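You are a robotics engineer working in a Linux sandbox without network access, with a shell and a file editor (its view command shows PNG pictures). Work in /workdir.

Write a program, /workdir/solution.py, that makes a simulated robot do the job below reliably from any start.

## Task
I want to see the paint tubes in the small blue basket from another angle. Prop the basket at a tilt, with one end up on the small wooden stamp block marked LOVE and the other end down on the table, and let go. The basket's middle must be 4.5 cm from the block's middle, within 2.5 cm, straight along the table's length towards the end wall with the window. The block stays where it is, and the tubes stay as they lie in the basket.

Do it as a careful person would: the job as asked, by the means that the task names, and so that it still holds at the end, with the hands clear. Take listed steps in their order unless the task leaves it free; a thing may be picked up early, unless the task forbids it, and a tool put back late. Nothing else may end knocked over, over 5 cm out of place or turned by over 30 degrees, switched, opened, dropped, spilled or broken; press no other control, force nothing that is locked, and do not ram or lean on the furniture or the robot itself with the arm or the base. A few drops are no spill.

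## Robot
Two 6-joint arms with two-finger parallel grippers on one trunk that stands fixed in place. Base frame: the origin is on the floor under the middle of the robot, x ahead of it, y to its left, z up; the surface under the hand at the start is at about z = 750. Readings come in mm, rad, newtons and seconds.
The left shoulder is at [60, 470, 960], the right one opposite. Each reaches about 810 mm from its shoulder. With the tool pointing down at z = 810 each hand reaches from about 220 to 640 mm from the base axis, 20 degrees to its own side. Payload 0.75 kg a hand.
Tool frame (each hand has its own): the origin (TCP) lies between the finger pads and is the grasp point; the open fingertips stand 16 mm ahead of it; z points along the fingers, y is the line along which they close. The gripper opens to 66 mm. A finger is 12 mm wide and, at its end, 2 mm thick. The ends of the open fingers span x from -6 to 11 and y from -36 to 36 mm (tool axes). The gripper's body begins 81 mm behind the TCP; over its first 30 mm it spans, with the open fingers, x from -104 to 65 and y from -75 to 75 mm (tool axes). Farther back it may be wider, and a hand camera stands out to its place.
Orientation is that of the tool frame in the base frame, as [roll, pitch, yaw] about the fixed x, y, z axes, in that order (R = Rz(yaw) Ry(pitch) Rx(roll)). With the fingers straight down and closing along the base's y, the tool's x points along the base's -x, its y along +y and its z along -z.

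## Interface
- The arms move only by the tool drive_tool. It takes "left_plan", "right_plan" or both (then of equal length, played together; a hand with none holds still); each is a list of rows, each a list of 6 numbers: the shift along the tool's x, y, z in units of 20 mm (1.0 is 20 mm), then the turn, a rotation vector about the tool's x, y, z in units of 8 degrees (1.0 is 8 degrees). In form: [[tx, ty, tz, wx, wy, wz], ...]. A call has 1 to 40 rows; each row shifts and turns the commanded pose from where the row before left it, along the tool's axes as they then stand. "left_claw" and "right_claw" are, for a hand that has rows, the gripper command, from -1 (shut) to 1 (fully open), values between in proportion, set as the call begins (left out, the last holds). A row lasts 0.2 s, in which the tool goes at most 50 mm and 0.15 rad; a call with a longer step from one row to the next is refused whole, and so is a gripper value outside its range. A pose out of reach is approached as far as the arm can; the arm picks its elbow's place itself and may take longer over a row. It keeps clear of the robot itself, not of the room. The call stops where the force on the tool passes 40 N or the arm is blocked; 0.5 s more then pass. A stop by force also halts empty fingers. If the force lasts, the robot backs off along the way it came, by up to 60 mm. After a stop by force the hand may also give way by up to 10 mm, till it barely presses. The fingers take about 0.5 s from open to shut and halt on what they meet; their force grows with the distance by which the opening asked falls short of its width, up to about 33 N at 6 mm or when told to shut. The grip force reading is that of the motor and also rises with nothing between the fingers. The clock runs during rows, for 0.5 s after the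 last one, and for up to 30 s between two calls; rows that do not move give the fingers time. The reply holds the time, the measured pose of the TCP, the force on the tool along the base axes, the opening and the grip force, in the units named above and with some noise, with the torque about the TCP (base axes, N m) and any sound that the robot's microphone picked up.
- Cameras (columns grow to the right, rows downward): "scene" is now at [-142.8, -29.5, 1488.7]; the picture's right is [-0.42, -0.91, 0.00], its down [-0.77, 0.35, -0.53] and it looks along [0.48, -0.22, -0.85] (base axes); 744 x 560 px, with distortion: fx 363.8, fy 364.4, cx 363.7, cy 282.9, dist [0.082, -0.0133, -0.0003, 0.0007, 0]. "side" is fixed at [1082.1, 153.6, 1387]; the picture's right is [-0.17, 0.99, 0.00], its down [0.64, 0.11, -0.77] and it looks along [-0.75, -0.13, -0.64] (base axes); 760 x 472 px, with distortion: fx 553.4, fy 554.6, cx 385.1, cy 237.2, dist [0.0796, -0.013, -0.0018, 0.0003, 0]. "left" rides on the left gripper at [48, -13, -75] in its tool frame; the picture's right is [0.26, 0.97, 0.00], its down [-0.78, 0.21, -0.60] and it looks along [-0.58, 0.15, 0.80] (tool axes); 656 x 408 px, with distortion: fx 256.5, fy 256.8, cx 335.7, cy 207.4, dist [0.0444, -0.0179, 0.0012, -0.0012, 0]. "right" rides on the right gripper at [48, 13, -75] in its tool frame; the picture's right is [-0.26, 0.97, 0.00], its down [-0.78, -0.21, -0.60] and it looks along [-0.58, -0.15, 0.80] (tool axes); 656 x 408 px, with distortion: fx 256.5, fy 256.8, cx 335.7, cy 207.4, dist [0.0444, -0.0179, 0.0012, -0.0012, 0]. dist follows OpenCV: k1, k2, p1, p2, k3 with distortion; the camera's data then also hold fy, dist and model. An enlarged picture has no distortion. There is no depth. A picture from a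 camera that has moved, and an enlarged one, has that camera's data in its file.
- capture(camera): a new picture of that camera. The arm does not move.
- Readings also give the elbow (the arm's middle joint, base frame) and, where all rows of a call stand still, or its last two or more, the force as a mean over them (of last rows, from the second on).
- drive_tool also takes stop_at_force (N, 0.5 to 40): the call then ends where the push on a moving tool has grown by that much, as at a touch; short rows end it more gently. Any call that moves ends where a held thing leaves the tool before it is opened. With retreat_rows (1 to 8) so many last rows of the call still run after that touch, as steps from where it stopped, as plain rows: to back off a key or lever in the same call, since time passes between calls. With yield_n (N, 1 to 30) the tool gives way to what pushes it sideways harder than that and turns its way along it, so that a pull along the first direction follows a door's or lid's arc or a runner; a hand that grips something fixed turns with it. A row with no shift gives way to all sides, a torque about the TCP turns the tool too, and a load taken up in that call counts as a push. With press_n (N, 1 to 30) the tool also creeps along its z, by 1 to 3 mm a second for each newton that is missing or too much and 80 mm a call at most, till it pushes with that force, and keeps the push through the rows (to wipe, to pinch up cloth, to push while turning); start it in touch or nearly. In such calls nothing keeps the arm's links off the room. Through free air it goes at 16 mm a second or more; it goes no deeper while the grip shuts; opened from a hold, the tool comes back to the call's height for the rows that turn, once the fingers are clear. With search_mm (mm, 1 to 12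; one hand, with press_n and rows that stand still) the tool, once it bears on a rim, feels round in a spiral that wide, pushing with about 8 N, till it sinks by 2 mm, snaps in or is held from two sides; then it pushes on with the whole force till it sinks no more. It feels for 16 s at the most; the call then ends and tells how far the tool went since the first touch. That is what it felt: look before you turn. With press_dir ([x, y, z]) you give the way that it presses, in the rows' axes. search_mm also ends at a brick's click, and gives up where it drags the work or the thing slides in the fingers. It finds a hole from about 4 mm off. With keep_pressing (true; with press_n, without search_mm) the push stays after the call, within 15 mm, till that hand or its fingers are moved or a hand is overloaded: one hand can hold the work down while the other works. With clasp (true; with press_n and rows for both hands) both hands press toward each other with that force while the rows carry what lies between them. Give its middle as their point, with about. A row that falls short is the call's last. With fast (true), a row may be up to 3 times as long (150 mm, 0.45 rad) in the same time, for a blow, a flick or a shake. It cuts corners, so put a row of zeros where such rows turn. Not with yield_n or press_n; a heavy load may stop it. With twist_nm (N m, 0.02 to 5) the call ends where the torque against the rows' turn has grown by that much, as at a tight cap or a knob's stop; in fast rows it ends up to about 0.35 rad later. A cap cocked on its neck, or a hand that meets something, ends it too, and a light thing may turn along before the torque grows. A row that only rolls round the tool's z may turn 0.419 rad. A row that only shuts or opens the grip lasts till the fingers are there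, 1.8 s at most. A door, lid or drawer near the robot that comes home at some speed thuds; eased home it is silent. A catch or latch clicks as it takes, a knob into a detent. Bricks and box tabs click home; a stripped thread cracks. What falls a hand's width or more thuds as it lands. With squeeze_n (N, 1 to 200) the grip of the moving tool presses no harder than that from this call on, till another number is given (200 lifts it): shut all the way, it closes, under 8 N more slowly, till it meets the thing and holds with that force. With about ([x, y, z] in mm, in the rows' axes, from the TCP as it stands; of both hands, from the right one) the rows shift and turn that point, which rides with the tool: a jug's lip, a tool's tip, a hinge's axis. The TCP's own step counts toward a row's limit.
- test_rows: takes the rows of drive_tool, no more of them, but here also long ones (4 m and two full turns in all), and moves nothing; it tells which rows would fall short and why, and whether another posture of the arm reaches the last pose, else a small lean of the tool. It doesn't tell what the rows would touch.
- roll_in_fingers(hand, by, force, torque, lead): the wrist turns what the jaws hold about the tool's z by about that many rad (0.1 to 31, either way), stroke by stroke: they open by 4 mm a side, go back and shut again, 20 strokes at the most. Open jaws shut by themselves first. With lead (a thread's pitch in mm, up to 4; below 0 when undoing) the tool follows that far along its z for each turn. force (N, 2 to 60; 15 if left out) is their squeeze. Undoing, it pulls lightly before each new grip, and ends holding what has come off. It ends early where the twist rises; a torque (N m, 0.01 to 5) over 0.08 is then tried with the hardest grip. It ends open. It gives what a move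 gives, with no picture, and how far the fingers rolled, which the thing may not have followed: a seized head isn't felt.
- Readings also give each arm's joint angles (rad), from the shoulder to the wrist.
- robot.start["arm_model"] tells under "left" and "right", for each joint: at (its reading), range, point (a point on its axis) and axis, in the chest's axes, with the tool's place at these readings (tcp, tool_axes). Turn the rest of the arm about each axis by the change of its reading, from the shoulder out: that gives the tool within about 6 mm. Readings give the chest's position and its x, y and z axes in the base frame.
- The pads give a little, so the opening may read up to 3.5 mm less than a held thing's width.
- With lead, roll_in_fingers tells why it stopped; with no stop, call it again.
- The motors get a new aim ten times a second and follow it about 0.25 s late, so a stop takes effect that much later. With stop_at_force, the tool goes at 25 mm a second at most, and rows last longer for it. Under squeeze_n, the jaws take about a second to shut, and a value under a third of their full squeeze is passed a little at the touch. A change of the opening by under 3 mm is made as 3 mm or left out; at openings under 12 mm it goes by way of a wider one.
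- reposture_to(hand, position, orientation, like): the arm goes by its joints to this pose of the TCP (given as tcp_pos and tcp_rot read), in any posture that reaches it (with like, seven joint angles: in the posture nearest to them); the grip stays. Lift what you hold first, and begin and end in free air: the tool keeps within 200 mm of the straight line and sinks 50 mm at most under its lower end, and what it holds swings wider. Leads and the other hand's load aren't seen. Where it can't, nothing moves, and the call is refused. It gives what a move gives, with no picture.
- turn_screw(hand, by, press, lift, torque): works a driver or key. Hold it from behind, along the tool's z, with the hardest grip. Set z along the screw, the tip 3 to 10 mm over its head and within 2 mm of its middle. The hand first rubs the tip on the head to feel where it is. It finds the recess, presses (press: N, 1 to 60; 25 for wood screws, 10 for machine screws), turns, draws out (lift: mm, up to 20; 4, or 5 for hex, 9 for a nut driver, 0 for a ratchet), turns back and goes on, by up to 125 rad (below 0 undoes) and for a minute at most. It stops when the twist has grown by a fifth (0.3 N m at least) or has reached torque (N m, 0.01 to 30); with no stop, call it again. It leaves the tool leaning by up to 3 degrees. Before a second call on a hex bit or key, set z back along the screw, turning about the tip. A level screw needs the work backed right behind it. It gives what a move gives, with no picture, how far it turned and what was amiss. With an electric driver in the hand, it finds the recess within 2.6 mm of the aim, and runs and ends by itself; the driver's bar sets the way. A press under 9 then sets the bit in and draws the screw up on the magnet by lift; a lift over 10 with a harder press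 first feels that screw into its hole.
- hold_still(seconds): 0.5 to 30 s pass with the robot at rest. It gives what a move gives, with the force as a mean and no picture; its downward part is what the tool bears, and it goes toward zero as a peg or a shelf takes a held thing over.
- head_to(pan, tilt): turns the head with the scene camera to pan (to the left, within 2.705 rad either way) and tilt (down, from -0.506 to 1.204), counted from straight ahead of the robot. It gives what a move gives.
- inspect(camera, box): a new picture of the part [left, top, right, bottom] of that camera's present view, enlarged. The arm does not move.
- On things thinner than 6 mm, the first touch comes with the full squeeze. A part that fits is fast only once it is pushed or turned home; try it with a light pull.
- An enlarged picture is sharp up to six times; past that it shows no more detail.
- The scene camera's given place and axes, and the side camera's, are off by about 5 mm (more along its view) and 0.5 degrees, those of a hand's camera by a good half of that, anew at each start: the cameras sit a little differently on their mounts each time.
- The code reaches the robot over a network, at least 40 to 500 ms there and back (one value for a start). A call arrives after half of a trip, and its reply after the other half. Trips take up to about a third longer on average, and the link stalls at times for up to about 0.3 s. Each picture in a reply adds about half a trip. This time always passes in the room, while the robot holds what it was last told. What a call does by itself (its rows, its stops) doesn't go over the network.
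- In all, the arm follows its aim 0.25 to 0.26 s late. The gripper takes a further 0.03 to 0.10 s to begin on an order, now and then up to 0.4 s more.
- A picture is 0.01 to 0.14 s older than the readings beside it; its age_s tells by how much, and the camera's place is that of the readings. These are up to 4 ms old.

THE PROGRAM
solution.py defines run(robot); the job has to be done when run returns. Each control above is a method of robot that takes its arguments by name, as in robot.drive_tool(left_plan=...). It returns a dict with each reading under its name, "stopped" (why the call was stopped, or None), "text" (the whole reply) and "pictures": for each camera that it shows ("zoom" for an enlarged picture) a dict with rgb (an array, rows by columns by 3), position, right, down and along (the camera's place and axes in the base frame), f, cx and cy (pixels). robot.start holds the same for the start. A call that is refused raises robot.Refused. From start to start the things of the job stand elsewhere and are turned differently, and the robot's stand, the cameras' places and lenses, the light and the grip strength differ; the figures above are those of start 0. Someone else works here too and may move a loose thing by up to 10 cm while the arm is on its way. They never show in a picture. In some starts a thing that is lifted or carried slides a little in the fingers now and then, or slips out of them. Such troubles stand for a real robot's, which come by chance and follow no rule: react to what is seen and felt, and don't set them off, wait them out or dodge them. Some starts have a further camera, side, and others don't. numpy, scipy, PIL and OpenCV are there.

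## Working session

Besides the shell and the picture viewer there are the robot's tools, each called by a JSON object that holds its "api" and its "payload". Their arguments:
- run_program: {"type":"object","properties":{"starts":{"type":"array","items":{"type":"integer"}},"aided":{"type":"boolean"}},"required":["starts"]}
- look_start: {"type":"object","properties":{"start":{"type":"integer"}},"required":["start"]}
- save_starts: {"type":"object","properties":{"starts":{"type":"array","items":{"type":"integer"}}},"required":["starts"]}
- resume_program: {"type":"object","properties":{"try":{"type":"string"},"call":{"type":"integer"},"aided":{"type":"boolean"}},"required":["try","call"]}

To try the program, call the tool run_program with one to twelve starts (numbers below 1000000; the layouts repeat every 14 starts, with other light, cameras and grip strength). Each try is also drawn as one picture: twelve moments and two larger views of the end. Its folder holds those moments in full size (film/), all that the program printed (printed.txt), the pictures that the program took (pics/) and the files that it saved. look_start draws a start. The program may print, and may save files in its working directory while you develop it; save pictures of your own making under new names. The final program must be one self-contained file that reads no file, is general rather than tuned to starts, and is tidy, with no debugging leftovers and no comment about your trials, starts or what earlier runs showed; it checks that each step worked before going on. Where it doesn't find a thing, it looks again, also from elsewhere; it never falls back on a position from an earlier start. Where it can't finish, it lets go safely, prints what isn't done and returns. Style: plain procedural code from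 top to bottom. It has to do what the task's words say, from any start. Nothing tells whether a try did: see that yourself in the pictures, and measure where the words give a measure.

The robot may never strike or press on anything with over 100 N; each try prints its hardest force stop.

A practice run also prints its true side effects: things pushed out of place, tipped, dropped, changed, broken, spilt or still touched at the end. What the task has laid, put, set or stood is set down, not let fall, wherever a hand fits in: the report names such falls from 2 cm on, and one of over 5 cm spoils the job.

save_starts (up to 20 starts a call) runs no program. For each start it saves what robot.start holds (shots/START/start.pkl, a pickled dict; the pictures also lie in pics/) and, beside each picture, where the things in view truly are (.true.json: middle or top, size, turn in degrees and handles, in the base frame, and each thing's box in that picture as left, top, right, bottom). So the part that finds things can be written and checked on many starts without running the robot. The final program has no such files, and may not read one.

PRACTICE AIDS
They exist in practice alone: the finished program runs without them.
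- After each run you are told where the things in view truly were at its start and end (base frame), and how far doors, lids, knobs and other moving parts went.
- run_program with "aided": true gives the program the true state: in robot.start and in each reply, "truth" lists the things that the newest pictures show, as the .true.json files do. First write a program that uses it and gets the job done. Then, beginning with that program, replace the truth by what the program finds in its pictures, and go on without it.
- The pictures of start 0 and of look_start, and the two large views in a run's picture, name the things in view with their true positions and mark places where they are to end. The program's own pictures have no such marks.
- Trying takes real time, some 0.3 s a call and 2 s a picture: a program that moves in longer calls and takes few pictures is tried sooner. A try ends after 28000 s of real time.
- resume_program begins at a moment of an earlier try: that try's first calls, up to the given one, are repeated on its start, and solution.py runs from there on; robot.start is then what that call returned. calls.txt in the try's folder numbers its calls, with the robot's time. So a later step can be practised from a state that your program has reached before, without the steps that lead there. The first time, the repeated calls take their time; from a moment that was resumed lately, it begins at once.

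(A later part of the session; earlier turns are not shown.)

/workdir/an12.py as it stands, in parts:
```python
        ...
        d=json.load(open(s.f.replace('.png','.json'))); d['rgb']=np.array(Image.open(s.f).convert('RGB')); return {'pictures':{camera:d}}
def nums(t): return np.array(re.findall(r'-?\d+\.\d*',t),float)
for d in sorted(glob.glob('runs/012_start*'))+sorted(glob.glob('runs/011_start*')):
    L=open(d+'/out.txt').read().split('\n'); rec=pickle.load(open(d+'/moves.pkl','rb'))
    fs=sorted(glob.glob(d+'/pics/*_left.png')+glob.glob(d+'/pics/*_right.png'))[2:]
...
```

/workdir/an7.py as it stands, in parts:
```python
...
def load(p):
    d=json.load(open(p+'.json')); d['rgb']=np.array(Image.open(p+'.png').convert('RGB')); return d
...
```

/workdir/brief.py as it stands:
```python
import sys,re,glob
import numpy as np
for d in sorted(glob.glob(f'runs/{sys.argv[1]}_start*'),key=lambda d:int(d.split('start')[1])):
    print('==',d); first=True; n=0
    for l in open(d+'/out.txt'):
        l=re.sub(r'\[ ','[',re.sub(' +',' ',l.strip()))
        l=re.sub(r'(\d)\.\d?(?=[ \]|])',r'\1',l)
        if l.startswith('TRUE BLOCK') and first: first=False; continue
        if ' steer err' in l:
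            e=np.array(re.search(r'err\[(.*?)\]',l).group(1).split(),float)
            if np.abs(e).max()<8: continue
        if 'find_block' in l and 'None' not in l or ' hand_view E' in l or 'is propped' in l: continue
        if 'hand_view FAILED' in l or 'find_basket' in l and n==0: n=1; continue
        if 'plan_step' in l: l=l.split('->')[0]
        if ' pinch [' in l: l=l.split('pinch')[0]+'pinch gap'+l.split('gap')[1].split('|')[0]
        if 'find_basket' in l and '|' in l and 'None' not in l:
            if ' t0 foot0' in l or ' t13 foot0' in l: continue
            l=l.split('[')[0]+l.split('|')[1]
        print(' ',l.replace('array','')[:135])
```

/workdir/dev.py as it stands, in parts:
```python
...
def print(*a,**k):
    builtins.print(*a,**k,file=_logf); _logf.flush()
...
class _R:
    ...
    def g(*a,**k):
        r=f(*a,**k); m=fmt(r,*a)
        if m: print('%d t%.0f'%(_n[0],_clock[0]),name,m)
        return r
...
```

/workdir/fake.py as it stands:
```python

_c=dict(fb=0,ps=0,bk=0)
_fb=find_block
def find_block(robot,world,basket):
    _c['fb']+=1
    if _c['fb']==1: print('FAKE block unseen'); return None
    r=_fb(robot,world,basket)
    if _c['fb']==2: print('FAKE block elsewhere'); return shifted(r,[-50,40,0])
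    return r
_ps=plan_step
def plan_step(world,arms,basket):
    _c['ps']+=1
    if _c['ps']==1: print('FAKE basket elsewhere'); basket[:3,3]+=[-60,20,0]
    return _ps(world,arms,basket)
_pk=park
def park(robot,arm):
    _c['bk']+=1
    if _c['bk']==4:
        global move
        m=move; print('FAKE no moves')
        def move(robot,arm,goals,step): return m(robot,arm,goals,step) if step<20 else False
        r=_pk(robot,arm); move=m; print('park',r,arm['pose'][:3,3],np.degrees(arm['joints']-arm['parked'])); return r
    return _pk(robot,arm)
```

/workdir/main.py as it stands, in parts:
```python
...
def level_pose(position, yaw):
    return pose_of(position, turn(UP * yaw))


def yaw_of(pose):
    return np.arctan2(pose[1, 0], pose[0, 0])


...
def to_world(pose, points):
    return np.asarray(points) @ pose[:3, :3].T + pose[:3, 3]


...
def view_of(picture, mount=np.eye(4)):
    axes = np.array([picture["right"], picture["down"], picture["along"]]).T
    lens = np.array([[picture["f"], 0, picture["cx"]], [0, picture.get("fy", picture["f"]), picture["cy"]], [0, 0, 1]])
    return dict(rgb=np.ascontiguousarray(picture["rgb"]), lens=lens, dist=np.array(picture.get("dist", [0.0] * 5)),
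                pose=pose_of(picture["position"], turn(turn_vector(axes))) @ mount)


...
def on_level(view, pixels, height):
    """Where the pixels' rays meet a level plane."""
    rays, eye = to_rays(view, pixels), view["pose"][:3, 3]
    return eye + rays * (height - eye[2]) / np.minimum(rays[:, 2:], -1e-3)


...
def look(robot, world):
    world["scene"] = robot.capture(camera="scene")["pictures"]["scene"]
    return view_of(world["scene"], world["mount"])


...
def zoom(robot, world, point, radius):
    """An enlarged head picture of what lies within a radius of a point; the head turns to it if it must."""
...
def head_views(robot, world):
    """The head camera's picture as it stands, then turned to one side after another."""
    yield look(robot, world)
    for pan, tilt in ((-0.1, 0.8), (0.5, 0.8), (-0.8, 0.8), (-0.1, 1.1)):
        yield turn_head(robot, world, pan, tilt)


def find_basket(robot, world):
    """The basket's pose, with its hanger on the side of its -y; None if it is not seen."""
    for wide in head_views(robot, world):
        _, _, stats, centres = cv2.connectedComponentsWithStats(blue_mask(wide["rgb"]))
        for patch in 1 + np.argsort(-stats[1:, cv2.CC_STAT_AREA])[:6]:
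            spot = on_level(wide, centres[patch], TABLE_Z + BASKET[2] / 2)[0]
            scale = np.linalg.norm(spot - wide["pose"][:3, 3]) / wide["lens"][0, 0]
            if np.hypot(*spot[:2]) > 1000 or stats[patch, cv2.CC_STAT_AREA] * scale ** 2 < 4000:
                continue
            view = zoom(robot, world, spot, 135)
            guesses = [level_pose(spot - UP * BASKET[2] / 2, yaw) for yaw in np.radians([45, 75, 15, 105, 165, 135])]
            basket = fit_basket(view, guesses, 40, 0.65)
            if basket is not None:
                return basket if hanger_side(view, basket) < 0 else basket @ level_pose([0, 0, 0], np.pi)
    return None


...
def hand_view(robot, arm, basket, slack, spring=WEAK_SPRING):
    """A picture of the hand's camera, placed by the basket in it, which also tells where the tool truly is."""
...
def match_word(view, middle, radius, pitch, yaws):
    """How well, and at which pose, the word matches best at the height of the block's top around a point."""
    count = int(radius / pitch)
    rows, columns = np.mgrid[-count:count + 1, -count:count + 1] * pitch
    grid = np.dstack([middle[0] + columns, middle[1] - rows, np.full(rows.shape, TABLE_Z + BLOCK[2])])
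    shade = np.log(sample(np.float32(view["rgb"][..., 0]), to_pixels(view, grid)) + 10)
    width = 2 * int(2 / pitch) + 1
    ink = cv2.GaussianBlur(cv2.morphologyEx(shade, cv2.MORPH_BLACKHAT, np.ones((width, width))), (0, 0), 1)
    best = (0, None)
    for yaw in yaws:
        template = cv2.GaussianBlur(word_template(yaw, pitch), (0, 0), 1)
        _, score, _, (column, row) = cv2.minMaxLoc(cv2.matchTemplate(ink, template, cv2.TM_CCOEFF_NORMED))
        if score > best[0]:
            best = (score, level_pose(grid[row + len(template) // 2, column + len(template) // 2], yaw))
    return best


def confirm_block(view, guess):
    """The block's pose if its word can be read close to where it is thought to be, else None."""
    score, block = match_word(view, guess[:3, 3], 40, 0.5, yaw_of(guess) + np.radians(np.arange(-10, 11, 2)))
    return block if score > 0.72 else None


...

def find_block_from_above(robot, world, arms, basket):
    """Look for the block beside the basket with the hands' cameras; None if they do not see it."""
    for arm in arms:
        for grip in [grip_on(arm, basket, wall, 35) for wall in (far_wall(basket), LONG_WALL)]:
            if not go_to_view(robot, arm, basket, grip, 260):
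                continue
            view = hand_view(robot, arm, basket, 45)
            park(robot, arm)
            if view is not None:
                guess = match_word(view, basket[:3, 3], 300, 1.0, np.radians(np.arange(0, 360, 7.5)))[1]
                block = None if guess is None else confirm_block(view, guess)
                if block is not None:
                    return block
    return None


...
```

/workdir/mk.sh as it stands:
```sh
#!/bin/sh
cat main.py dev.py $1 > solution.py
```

View /workdir/m.png

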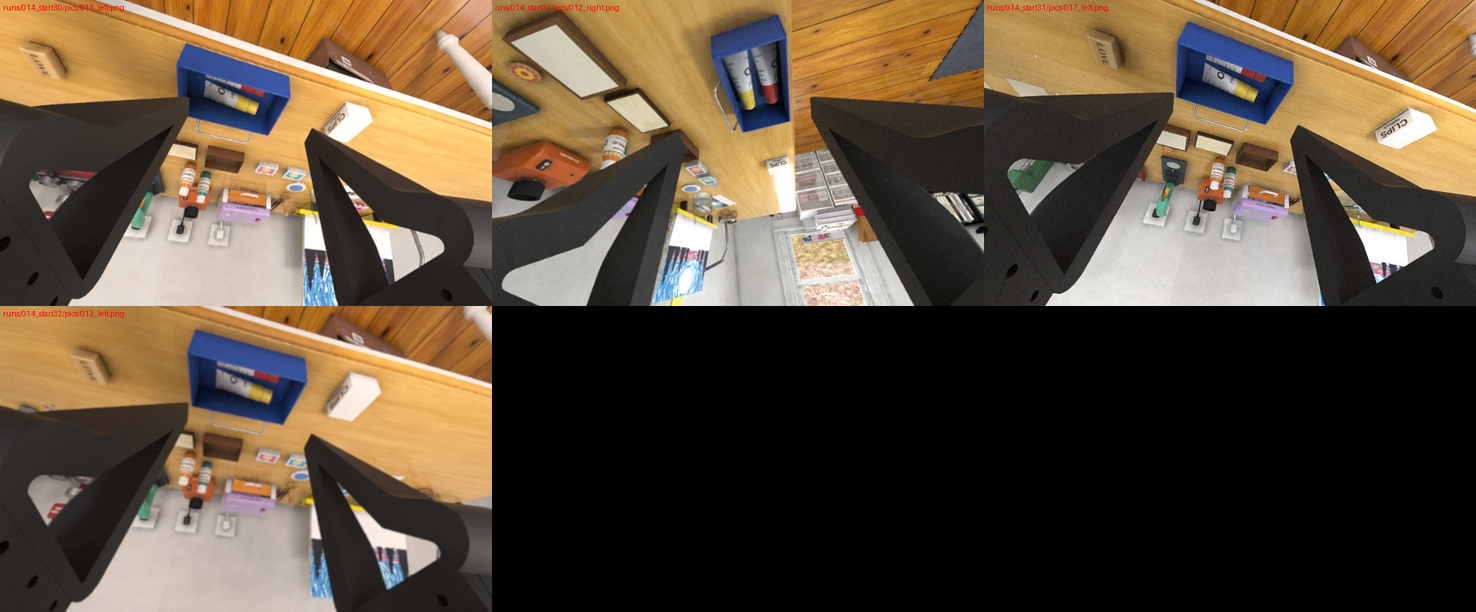

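```bash
cd /workdir && cat > an13.py <<'EOF'
from an6 import *
import re,sys,time
from PIL import Image
np.set_printoptions(precision=1,suppress=True,linewidth=200)
class Rb:
    def __init__(s,f): s.f=f
    def capture(s,camera):
        d=json.load(open(s.f.replace('.png','.json'))); d['rgb']=np.array(Image.open(s.f).convert('RGB')); return {'pictures':{camera:d}}
for k,f,n,B in ((30,'013_left',11,[592.3,142.9,750]),(31,'017_left',14,[594.5,39.2,750]),(32,'013_left',11,[636.7,79,750])):
    d=f'runs/014_start{k}'; rec=pickle.load(open(d+'/moves.pkl','rb'))
    pose=[r for r in rec if r['n']<n and r['name']=='left'][-1]['pose']
    arm=dict(name='left',pose=pose,error=np.eye(4)); B=level_pose(B,np.pi/4)
    v=hand_view(Rb(d+'/pics/'+f+'.png'),arm,B,45)
    t=time.time(); sc,g=match_word(v,B[:3,3],420,1.0,np.radians(np.arange(0,360,7.5))); 
    s2,g2=match_word(v,g[:3,3],40,0.5,yaw_of(g)+np.radians(np.arange(-10,11,2)))
    print(k,'%.2f'%sc,g[:3,3],np.degrees(yaw_of(g)),'%.2f'%s2,g2[:3,3],time.time()-t)
EOF
python3 an13.py
```

```text
Traceback (most recent call last):
  File "/workdir/an13.py", line 16, in <module>
    print(k,'%.2f'%sc,g[:3,3],np.degrees(yaw_of(g)),'%.2f'%s2,g2[:3,3],time.time()-t)
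                                                              ~~^^^^^^
TypeError: 'NoneType' object is not subscriptable
```

```bash
cd /workdir && sed -i "s/'%.2f'%s2,g2\[:3,3\]/'%.2f'%s2,None if g2 is None else g2[:3,3]/" an13.py && cat >> an13.py <<'EOF'
    for c,R in((to_world(B,[-250,0,0]),200),(to_world(B,[-250,0,0]),150)):
        sc,g=match_word(v,c,R,1.0,np.radians(np.arange(0,360,7.5))); s2,g2=match_word(v,g[:3,3],40,0.5,yaw_of(g)+np.radians(np.arange(-10,11,2)))
        print('   ',R,'%.2f'%sc,g[:3,3],np.degrees(yaw_of(g)),'%.2f'%s2)
EOF
python3 an13.py
```

```text
30 1.00 [436.3 453.9 774. ] 0.0 0.00 None 0.5432031154632568
    200 1.00 [269.5 -99.9 774. ] 0.0 0.09
    150 1.00 [297.5   9.1 774. ] 0.0 0.11
31 1.00 [621.5 434.2 774. ] 0.0 0.07 [639.5 415.2 774. ] 0.4748544692993164
    200 1.00 [ 300.7 -158.6  774. ] 0.0 0.03
    150 1.00 [ 299.7 -241.6  774. ] 0.0 0.06
32 1.00 [648.7 397.  774. ] 0.0 0.00 [667.7 378.  774. ] 0.4631845951080322
    200 1.00 [326.9  46.2 774. ] 0.0 0.13
    150 1.00 [343.9 -91.8 774. ] 0.0 0.08
```

```bash
cd /workdir && python3 - <<'EOF'
s=open('main.py').read()
def rep(a,b,n=1):
    global s
    assert s.count(a)==n,(a,s.count(a))
    s=s.replace(a,b)
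rep('''(0, 0), 1)
    best = (0, None)
''','''(0, 0), 1)
    ink[::2, ::2] += 0.02   # a faint grain, so that blank parts match nothing
    best = (0, None)
''')
open('main.py','w').write(s)
EOF
python3 an13.py
```

```text
30 0.91 [ 410.3 -109.1  774. ] -45.00000000000002 0.86 [ 410.3 -109.1  774. ] 0.5496206283569336
    200 0.89 [ 410.5 -108.9  774. ] -45.00000000000002 0.85
    150 0.89 [ 410.5 -108.9  774. ] -45.00000000000002 0.85
31 0.93 [ 472.5 -137.8  774. ] -45.00000000000002 0.90 [ 472.  -138.3  774. ] 0.4772794246673584
    200 0.93 [ 471.7 -138.6  774. ] -45.00000000000002 0.91
    150 0.93 [ 471.7 -138.6  774. ] -45.00000000000002 0.91
32 0.80 [ 489.7 -144.   774. ] -45.00000000000002 0.73 [ 490.2 -143.5  774. ] 0.4737832546234131
    200 0.80 [ 489.9 -143.8  774. ] -45.00000000000002 0.73
    150 0.80 [ 489.9 -143.8  774. ] -45.00000000000002 0.73
```

```bash
cd /workdir && sed -i 's/match_word(view, basket\[:3, 3\], 300, 1.0/match_word(view, basket[:3, 3], 480, 1.0/' main.py && cat > an14.py <<'EOF'
from an6 import *
import re,sys,time
from PIL import Image
T=[];F=[]
for d in sorted(glob.glob('runs/01[23]_start*')):
    tb=np.array(re.findall(r'-?\d+\.\d*',open(d+'/out.txt').readline())[:3],float)
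    for f in sorted(glob.glob(d+'/pics/*_zoom.png'))[::2]:
        p=json.load(open(f.replace('.png','.json'))); p['rgb']=np.array(Image.open(f).convert('RGB')); v=view_of(p)
        c=on_level(v,np.array(p['rgb'].shape[1::-1])/2,774)[0]
        sc,g=match_word(v,c,170,1.0,np.radians(np.arange(0,360,7.5)))
        s2,g2=match_word(v,g[:3,3],40,0.5,yaw_of(g)+np.radians(np.arange(-10,11,2)))
        e=np.hypot(*(g2[:3,3]-tb)[:2]); (T if e<25 and abs(np.degrees(yaw_of(g2))+45)<8 else F).append((round(s2,2),round(sc,2),round(e),f))
T.sort();F.sort(reverse=True)
print(len(T),len(F)); print(np.percentile([t[0] for t in T],[0,5,10,25,50,90]))
for x in T[:8]: print('T',x)
for x in F[:8]: print('F',x)
EOF
sed -i 's/^T=\[\];F/np.set_printoptions(precision=2);T=[];F/' an14.py; time python3 an14.py
```

```text
235 144
[0.84 0.91 0.92 0.93 0.94 0.95]
T (0.84, 0.84, 3, 'runs/013_start28/pics/125_zoom.png')
T (0.84, 0.84, 3, 'runs/013_start28/pics/133_zoom.png')
T (0.9, 0.9, 15, 'runs/012_start25/pics/034_zoom.png')
T (0.9, 0.9, 15, 'runs/012_start25/pics/043_zoom.png')
T (0.9, 0.9, 15, 'runs/012_start25/pics/085_zoom.png')
T (0.9, 0.92, 15, 'runs/012_start25/pics/008_zoom.png')
T (0.9, 0.92, 15, 'runs/012_start25/pics/079_zoom.png')
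T (0.9, 0.93, 15, 'runs/012_start25/pics/038_zoom.png')
F (0.7, 0.8, 17, 'runs/012_start25/pics/041_zoom.png')
F (0.55, 0.72, 1131, 'runs/012_start20/pics/007_zoom.png')
F (0.55, 0.72, 1099, 'runs/013_start2/pics/007_zoom.png')
F (0.55, 0.71, 1200, 'runs/013_start27/pics/007_zoom.png')
F (0.54, 0.71, 1160, 'runs/012_start22/pics/007_zoom.png')
F (0.51, 0.66, 85, 'runs/013_start28/pics/158_zoom.png')
F (0.51, 0.63, 99, 'runs/012_start25/pics/088_zoom.png')
F (0.5, 0.65, 184, 'runs/013_start26/pics/088_zoom.png')
real	0m49.031s
user	0m46.943s
sys	0m1.895s
```

```bash
cd /workdir && sed -i 's/if score > 0.72 else/if score > 0.68 else/' main.py && ./mk.sh fake.py && grep -n "0.68" solution.py
```

```text
503:    return block if score > 0.68 else None
```

{"api": "run_program", "payload": {"starts": [30,31,32], "aided": true}}

```text
start 30: the program ran to its end; ended at 135 s after 120 calls; force stops 0; side effects: none; picture: runs/015_start30/film.png
truly, at the start (base frame, mm): small basket middle [597.0, 136.0, 789.0], turned -45.0 degrees; craft table top [467.0, -325.0, 750.0], turned -45.0 degrees; rubber stamp middle [412.0, -107.0, 762.0], turned -45.0 degrees; badge front middle [523.0, -283.0, 754.0], turned -135.0 degrees; badge back middle [467.0, -339.0, 753.0], turned -135.0 degrees; gift box lid middle [619.0, -201.0, 760.0], turned -135.0 degrees; badge front middle [566.0, -325.0, 754.0], turned -135.0 degrees; badge back middle [509.0, -382.0, 753.0], turned -135.0 degrees; plain card middle [410.0, -438.0, 750.0], turned -135.0 degrees
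truly, at the end (base frame, mm): small basket middle [449.0, -77.0, 807.0], turned -45.0 degrees; craft table top [467.0, -325.0, 750.0], turned -45.0 degrees; plain card middle [410.0, -438.0, 750.0], turned -135.0 degrees; badge back middle [467.0, -339.0, 753.0], turned -135.0 degrees; gift tag middle [308.0, -513.0, 751.0], turned -135.0 degrees; badge back middle [509.0, -382.0, 753.0], turned -135.0 degrees; badge front middle [523.0, -283.0, 754.0], turned -135.0 degrees; rubber stamp middle [412.0, -107.0, 762.0], turned -45.0 degrees; paint tube middle [458.0, -91.0, 785.0], turned -45.0 degrees; badge front middle [566.0, -325.0, 754.0], turned -135.0 degrees; badge back middle [552.0, -424.0, 753.0], turned -135.0 degrees; gift tag middle [386.0, -590.0, 751.0], turned -135.0 degrees; paint tube middle [425.0, -58.0, 785.0], turned -45.0 degrees

start 31: the program ran to its end; ended at 157 s after 133 calls; force stops 0; side effects: none; picture: runs/015_start31/film.png
truly, at the start (base frame, mm): small basket middle [597.0, 49.0, 789.0], turned -45.0 degrees; craft table top [537.0, -325.0, 750.0], turned -45.0 degrees; rubber stamp middle [470.0, -121.0, 762.0], turned -45.0 degrees; paint tube middle [576.0, 71.0, 767.0], turned -45.0 degrees; paint tube middle [609.0, 39.0, 767.0], turned -45.0 degrees; badge back middle [537.0, -339.0, 753.0], turned -135.0 degrees; badge front middle [594.0, -283.0, 754.0], turned -135.0 degrees
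truly, at the end (base frame, mm): small basket middle [507.0, -90.0, 807.0], turned -45.0 degrees; craft table top [537.0, -325.0, 750.0], turned -45.0 degrees; gift tag middle [378.0, -513.0, 751.0], turned -135.0 degrees; plain card middle [481.0, -438.0, 750.0], turned -135.0 degrees; badge back middle [537.0, -339.0, 753.0], turned -135.0 degrees; rubber stamp middle [470.0, -121.0, 762.0], turned -45.0 degrees; badge back middle [580.0, -382.0, 753.0], turned -135.0 degrees; badge front middle [594.0, -283.0, 754.0], turned -135.0 degrees; paint tube middle [518.0, -102.0, 784.0], turned -45.0 degrees

start 32: the program ran to its end; ended at 159 s after 136 calls; force stops 0; side effects: none; picture: runs/015_start32/film.png
truly, at the start (base frame, mm): small basket middle [637.0, 87.0, 789.0], turned -45.0 degrees; craft table top [467.0, -396.0, 750.0], turned -45.0 degrees; rubber stamp middle [487.0, -127.0, 762.0], turned -45.0 degrees; badge front middle [523.0, -354.0, 754.0], turned -135.0 degrees; paint tube middle [617.0, 109.0, 767.0], turned -45.0 degrees; gift box lid middle [619.0, -272.0, 760.0], turned -135.0 degrees; badge back middle [467.0, -410.0, 753.0], turned -135.0 degrees; paint tube middle [649.0, 76.0, 767.0], turned -45.0 degrees; wooden plaque middle [693.0, -177.0, 756.0], turned -135.0 degrees; badge front middle [566.0, -396.0, 754.0], turned -135.0 degrees
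truly, at the end (base frame, mm): small basket middle [523.0, -100.0, 808.0], turned -46.0 degrees; craft table top [467.0, -396.0, 750.0], turned -45.0 degrees; badge back middle [467.0, -410.0, 753.0], turned -135.0 degrees; plain card middle [410.0, -509.0, 750.0], turned -135.0 degrees; badge front middle [523.0, -354.0, 754.0], turned -135.0 degrees; badge back middle [509.0, -453.0, 753.0], turned -135.0 degrees; gift tag middle [308.0, -583.0, 751.0], turned -135.0 degrees; rubber stamp middle [487.0, -127.0, 762.0], turned -45.0 degrees; badge front middle [566.0, -396.0, 754.0], turned -135.0 degrees
```

```bash
cd /workdir && python3 brief.py 015 | grep -v "come_over_wall \["
```

```text
== runs/015_start30
  FAKE block unseen
  FAKE basket elsewhere
  12 t20 plan_step left lean 25 [83 0 40] 
  15 t26 track_basket jump 62 [589 146 751 ] y45 p0 r-0| true [597 136 789] y-45 t0 foot0
  15 t26 come_over_wall None
  15 t26 pinch None gap 65 | true [597 136 789] y-45 t0 foot0
  FAKE no moves
  park True [334 448 1073] [0 1 -0 0 -0 -0]
  FAKE block elsewhere
  20 t28 plan_step left lean 40 [83 0 44] 
  24 t34 come_over_wall None
  24 t34 pinch None gap 65 | true [597 136 789] y-45 t0 foot0
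  29 t38 plan_step left lean 35 [83 0 40] 
  46 t61 pinch gap 2 tcp[85 1 37]
  52 t64 track_basket jump 10 [591 144 756 ] y45 p-0 r-2| true [597 134 795] y-45 t3 foot2
  83 t96 plan_step right lean 25 [-27 48 45] 
  97 t114 pinch gap 2 tcp[-26 48 46]
  END along 47 side -4 | true [449 -77 807] y-45 t13 foot0 tubes [([1., -16]), ([1., 30])] t 134.8
== runs/015_start31
  FAKE block unseen
  FAKE no moves
  park True [334 447 1073] [0 1 -0 0 -0 -0]
  FAKE basket elsewhere
  15 t27 plan_step right lean 45 [-27 48 45] 
  18 t33 track_basket FAILED
  18 t33 come_over_wall None
  18 t33 pinch None gap 66 | true [597 49 789] y-45 t0 foot0
  FAKE block elsewhere
  23 t38 plan_step left lean 45 [83 0 49] 
  41 t60 pinch gap 2 tcp[84 0 47 ]
  43 t60 block_moved MOVED
  51 t72 plan_step left lean 45 [83 0 49] 
  66 t91 pinch gap 2 tcp[84 -0 49]
  70 t93 steer err[-2 2 -10] [0 0 0] low -0 tcp[85 -0 48]| true [592 48 790] y-45 t1 foot0
  84 t104 track_basket jump 21 [548 -32 750] y44 p0 r-0| true [551 -25 789] y-45 t0 foot0
  84 t104 steer err[1 0 -11] [-0 -0 -0] low -0 tcp[85 -2 68]| true [551 -25 789] y-45 t0 foot0
  92 t115 plan_step right lean 30 [-27 48 45] 
  108 t134 pinch gap 2 tcp[-28 47 45]
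  112 t137 track_basket jump 10 [545 -33 777] y44 p4 r0| true [551 -24 816] y-45 t4 foot20
  END along 48 side -4 | true [507 -90 807] y-45 t13 foot0 tubes [([1., -16]), ([1., 30])] t 157.0
== runs/015_start32
  FAKE block unseen
  FAKE basket elsewhere
  12 t21 plan_step left lean 35 [83 0 40] 
  15 t27 track_basket jump 62 [635 84 751 ] y44 p0 r0| true [637 87 789] y-45 t0 foot0
  15 t27 come_over_wall None
  15 t27 pinch None gap 66 | true [637 87 789] y-45 t0 foot0
  FAKE no moves
  park True [334 448 1073] [0 1 -0 0 -0 -0]
  FAKE block elsewhere
  20 t29 plan_step left lean 50 [83 0 53] 
  37 t52 pinch gap 2 tcp[85 0 52]
  39 t52 block_moved MOVED
  47 t64 plan_step left lean 50 [83 0 53] 
  61 t84 pinch gap 2 tcp[84 -0 51]
  65 t86 steer err[-4 1 -11] [0 0 -0] low -1 tcp[84 -0 51]| true [632 86 790] y-45 t1 foot0
  67 t87 steer err[-3 3 -8] [1 0 -0] low 1 tcp[85 0 51]| true [633 87 793] y-45 t1 foot2
  99 t117 plan_step right lean 35 [-27 48 45] 
  113 t135 pinch gap 2 tcp[-26 46 45]
  END along 44 side -6 | true [523 -100 808] y-46 t13 foot0 tubes [([1., -16]), ([1., 30])] t 158.6
```

```bash
cd /workdir && sed -n 1,24p runs/015_start30/out.txt | cut -c1-150; grep -c "hand_view FAILED" runs/01[2-5]*/out.txt | grep -v ":0"; grep -c "track_basket FAILED" runs/01[0-5]*/out.txt | grep -v ":0"
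```

```text
  TRUE BLOCK 0 ([412.0, -107.0, 762.0], -45.0, 0)
4 t7 find_basket [592.3 142.9 747.2] y45.4 p0.1 r-0.3| true [597 136 789] y-45 t0 foot0
FAKE block unseen
11 t16 hand_view E [-6.4  8.6  2.3] [1.  0.1 2.4]
12 t20 find_block_from_above [ 410.6 -106.7  774. ] y-45.0 p-0.0 r0.0
FAKE basket elsewhere
12 t20 plan_step left lean 25 [83.5  0.  40.8] -> [459.1  18.4 750. ] y45.4 p-0.0 r0.0
15 t26 track_basket jump 62.5 [589.6 146.5 751. ] y45.4 p0.1 r-0.0| true [597 136 789] y-45 t0 foot0
15 t26 come_over_wall None
15 t26 pinch None gap 65.9 | true [597 136 789] y-45 t0 foot0
FAKE no moves
park True [ 334.9  448.4 1073.3] [ 0.   1.7 -0.3  0.3 -0.1 -0.5]
18 t28 find_basket [590.6 146.8 750. ] y45.4 p-0.0 r-0.0| true [597 136 789] y-45 t0 foot0
20 t28 find_block [ 411.1 -103.7  774. ] y-45.0 p-0.0 r0.0
FAKE block elsewhere
20 t28 plan_step left lean 40 [83.5  0.  44.9] -> [458.7  13.  750. ] y45.4 p-0.0 r0.0
24 t34 hand_view E [-6.1  4.2 -0.8] [0.7 0.6 1.7]
24 t34 come_over_wall None
24 t34 pinch None gap 65.9 | true [597 136 789] y-45 t0 foot0
27 t38 find_basket [590.6 146.8 750. ] y45.4 p-0.0 r0.0| true [597 136 789] y-45 t0 foot0
29 t38 find_block [ 411.1 -103.7  774. ] y-45.0 p-0.0 r0.0
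29 t38 plan_step left lean 35 [83.5  0.  40.8] -> [480.5   0.9 750. ] y45.4 p-0.0 r0.0
33 t45 hand_view E [-4.7  5.6  0. ] [1.1 0.5 2. ]
36 t49 hand_view E [-5.2  3.4 -1.7] [1.  1.3 1.7]
runs/015_start31/out.txt:1
```

```bash
cd /workdir && sed -n 1,32p main.py && sed -n '/^def move_exactly/,/^# -* cameras/p' main.py && sed -n '/^def hovering/,/^def far_wall/p' main.py && python3 - <<'EOF'
import ast,re
src=open('/workdir/main.py').read(); t=ast.parse(src)
names=[n.name for n in t.body if isinstance(n,ast.FunctionDef)]+[x.id for n in t.body if isinstance(n,ast.Assign) for x in ast.walk(n.targets[0]) if isinstance(x,ast.Name)]
print('unused:',[n for n in names if len(re.findall(r'\b'+n+r'\b',src))<2])
for f in t.body:
    if isinstance(f,ast.FunctionDef):
        used={x.id for x in ast.walk(f) if isinstance(x,ast.Name) and isinstance(x.ctx,ast.Load)}
        st={x.id for x in ast.walk(f) if isinstance(x,ast.Name) and isinstance(x.ctx,ast.Store)}|{a.arg for a in f.args.args}
        if st-used-{'_'}: print(f.name,st-used-{'_'})
print('long',[i+1 for i,l in enumerate(src.split('\n')) if len(l)>120], len(src.split('\n')))
EOF
```

```text
"""Prop the small blue basket on the stamp block marked LOVE, its low end towards the window.

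The head camera finds the table's edge and the block and follows the basket's pose from its outline. One hand brings
the basket near the block if need be; then a hand pinches a wall, tilts the basket and sets it down on block and table.
Poses are 4 x 4 matrices in the base frame, lengths are in mm.
"""
import cv2
import numpy as np
from scipy.spatial.transform import Rotation

UP = np.array([0.0, 0.0, 1.0])
TABLE_Z = 750.0
BASKET = np.array([170.0, 99.8, 54.8])   # body; its frame is in the middle of its underside, x along its length
WALL = 3.0
HANGER = np.array([0.0, 62.0, 76.0])     # middle of the top bar of the wire hanger on one long wall
BLOCK = np.array([50.0, 36.0, 24.0])     # its frame is in the middle of its top, x along the word
OFFSET = 45.0                            # from the block's middle to the basket's
CLEARANCE = 9.0                          # between the carried basket and the block
PINCH_GAP = 30.0                         # opening of the fingers as they pass a wall
LONG_WALL = np.array([0.0, 1.0, 0.0])    # outward normal of the long wall that is free of the hanger
WEAK_SPRING, FIRM_SPRING = 0.007, 0.2    # tie a fit to its guess; the firm one is for views of a corner alone

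JOINTS = [0, 1, 3, 4, 5, 6]
# How far each joint rests from its aim, through friction and weight, after turning forwards and backwards.
LAG = np.radians([[-0.12, -0.35, -0.45, -0.2, -0.15, -0.1], [0.15, 1.9, 0.35, 0.35, 0.5, 0.25]])
LOAD_LAG = np.radians([[0, 0, 0, 0, 0, 0], [0, 0.7, 0.2, 0, 0.1, 0]])   # what the basket's weight adds to that
PARKING = {"left": [330.0, 450.0, 1080.0], "right": [300.0, -330.0, 1080.0]}
FINGERS_DOWN = np.diag([-1.0, 1.0, -1.0])

EDGES = np.array([(i, j) for i in range(8) for j in range(i) if np.sum(CORNERS[i] != CORNERS[j]) == 1])
EDGE_FACES = (CORNERS[EDGES[:, 0]] + CORNERS[EDGES[:, 1]]) // 2
def move_exactly(robot, arm, goal):
    """Creep to a pose (as read); tells whether the fingers' line of closing is right and the rest near enough."""
    for _ in range(4):
        if not move(robot, arm, [goal], 7):
            return False
        miss = to_local(goal, arm["pose"][:3, 3])
        if np.linalg.norm(miss) < 2.5:
            break
    return abs(miss[1]) < 5 and np.linalg.norm(miss) < 8


def set_gap(robot, arm, gap):
    return play(robot, arm, [arm["aim"]] * 4, **{arm["name"] + "_claw": gap / 33 - 1})


def holds_wall(arm):
    return 0.8 < arm["gap"] < 7


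def park(robot, arm):
    """Take an empty hand straight up from the table and out of the head camera's way; tells whether it is there."""
    arm["lag"] = LAG
    for _ in range(5):
        if arm["pose"][2, 3] < TABLE_Z + 105:
            move(robot, arm, [shifted(arm["pose"], UP * (TABLE_Z + 120 - arm["pose"][2, 3]))], 10)
    arm["lag"] = LAG
    for _ in range(3):
        if np.linalg.norm(arm["pose"][:3, 3] - arm["parking"][:3, 3]) < 25:
            return True
        raised = shifted(arm["pose"], UP * max(0, TABLE_Z + 190 - arm["pose"][2, 3]))
        move(robot, arm, [raised, arm["parking"]], 26)
    try:
        reply = robot.reposture_to(hand=arm["name"], position=PARKING[arm["name"]], orientation=[np.pi, 0, np.pi],
                                   like=np.insert(arm["parked"], 2, 0.0).tolist())
    except robot.Refused:
        return False
    take_reading(arm, reply)
    arm["aim"] = arm["joints"] if reply["stopped"] else arm["parked"]
    return not reply["stopped"]


# ---------------------------------------------------------------- cameras
def hovering(pose, block, clearance):
    """The pose at the height at which the basket clears the block by so much, and the table by 3 mm more."""
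    return shifted(pose, UP * (clearance - min(over_table(pose) - 3, over_block(pose, block, 8))))


def approach_poses(target, block):
    """The last two poses over a target. They are less steep than it, so that the tubes do not slide."""
    return [hovering(resting_pose(basket_middle(target), yaw_of(target), block, steepest), block, clearance)
            for steepest, clearance in ((9, CLEARANCE), (11.5, 3))]


def carrying_poses(basket, target, block):
    """The ends of the legs that take the basket up, over to a target no higher than need be, and nearly down."""
    above, close = approach_poses(target, block)
    axes = above[:3, :3] if tilt_of(basket) > 4 else turn(UP * yaw_of(target))
    lifted = pose_of([basket[0, 3], basket[1, 3], above[2, 3]], axes)
    legs = [lifted] + [pose_of(pose[:3, 3], above[:3, :3]) for pose in between(lifted, above, 60)]
    way = [lifted] + [pose for ends in zip(legs, legs[1:]) for pose in between(*ends, 10)]
    rise = max(hovering(pose, block, CLEARANCE)[2, 3] for pose in way) - above[2, 3]
    return [shifted(leg, UP * rise) for leg in legs] + [close]


def along_table(world, basket):
    """The yaw along the table's length that is nearest to the basket's own."""
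    return world["yaw"] + np.pi * (np.cos(yaw_of(basket) - world["yaw"]) < 0)


def goal_pose(world, basket):
    """Where the basket is to rest; its middle lies a little towards the hanger from that of its body."""
    yaw, block = along_table(world, basket), world["block"]
    middle = to_world(level_pose(block[:3, 3], world["yaw"]), [OFFSET, 0, 0])
    return resting_pose(to_world(level_pose(middle, yaw), 4 * LONG_WALL), yaw, block)


def is_propped(world, basket):
    goal = goal_pose(world, basket)
    placed = np.linalg.norm((basket_middle(basket) - basket_middle(goal))[:2]) < 12
    straight = basket[:3, 0] @ goal[:3, 0] > np.cos(np.radians(12))
    return placed and straight and over_table(basket) < 3 and abs(over_block(basket, world["block"])) < 4


def far_wall(basket):
unused: []
find_table_yaw {'wide'}
find_block_from_above {'world'}
long [] 820
```

```bash
cd /workdir && python3 - <<'EOF'
s=open('main.py').read()
def rep(a,b,n=1):
    global s
    assert s.count(a)==n,(a,s.count(a))
    s=s.replace(a,b)
rep('''    for wide in head_views(robot, world):
        view = zoom(robot, world, basket[:3, 3], 330)''','''    for _ in head_views(robot, world):
        view = zoom(robot, world, basket[:3, 3], 330)''')
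rep('find_block_from_above(robot, world, arms, basket)','find_block_from_above(robot, arms, basket)',2)
rep('''    """Creep to a pose (as read); tells whether the fingers' line of closing is right and the rest near enough."""''',
'''    """Creep to a pose (as read); tells whether the tool is near it, above all along the line on which it closes."""''')
open('main.py','w').write(s)
EOF
cp main.py solution.py && python3 -c "import solution" && grep -n -i -E "truth|open\(|pickle|start [0-9]|trial" solution.py
```

```text
(no output)
```

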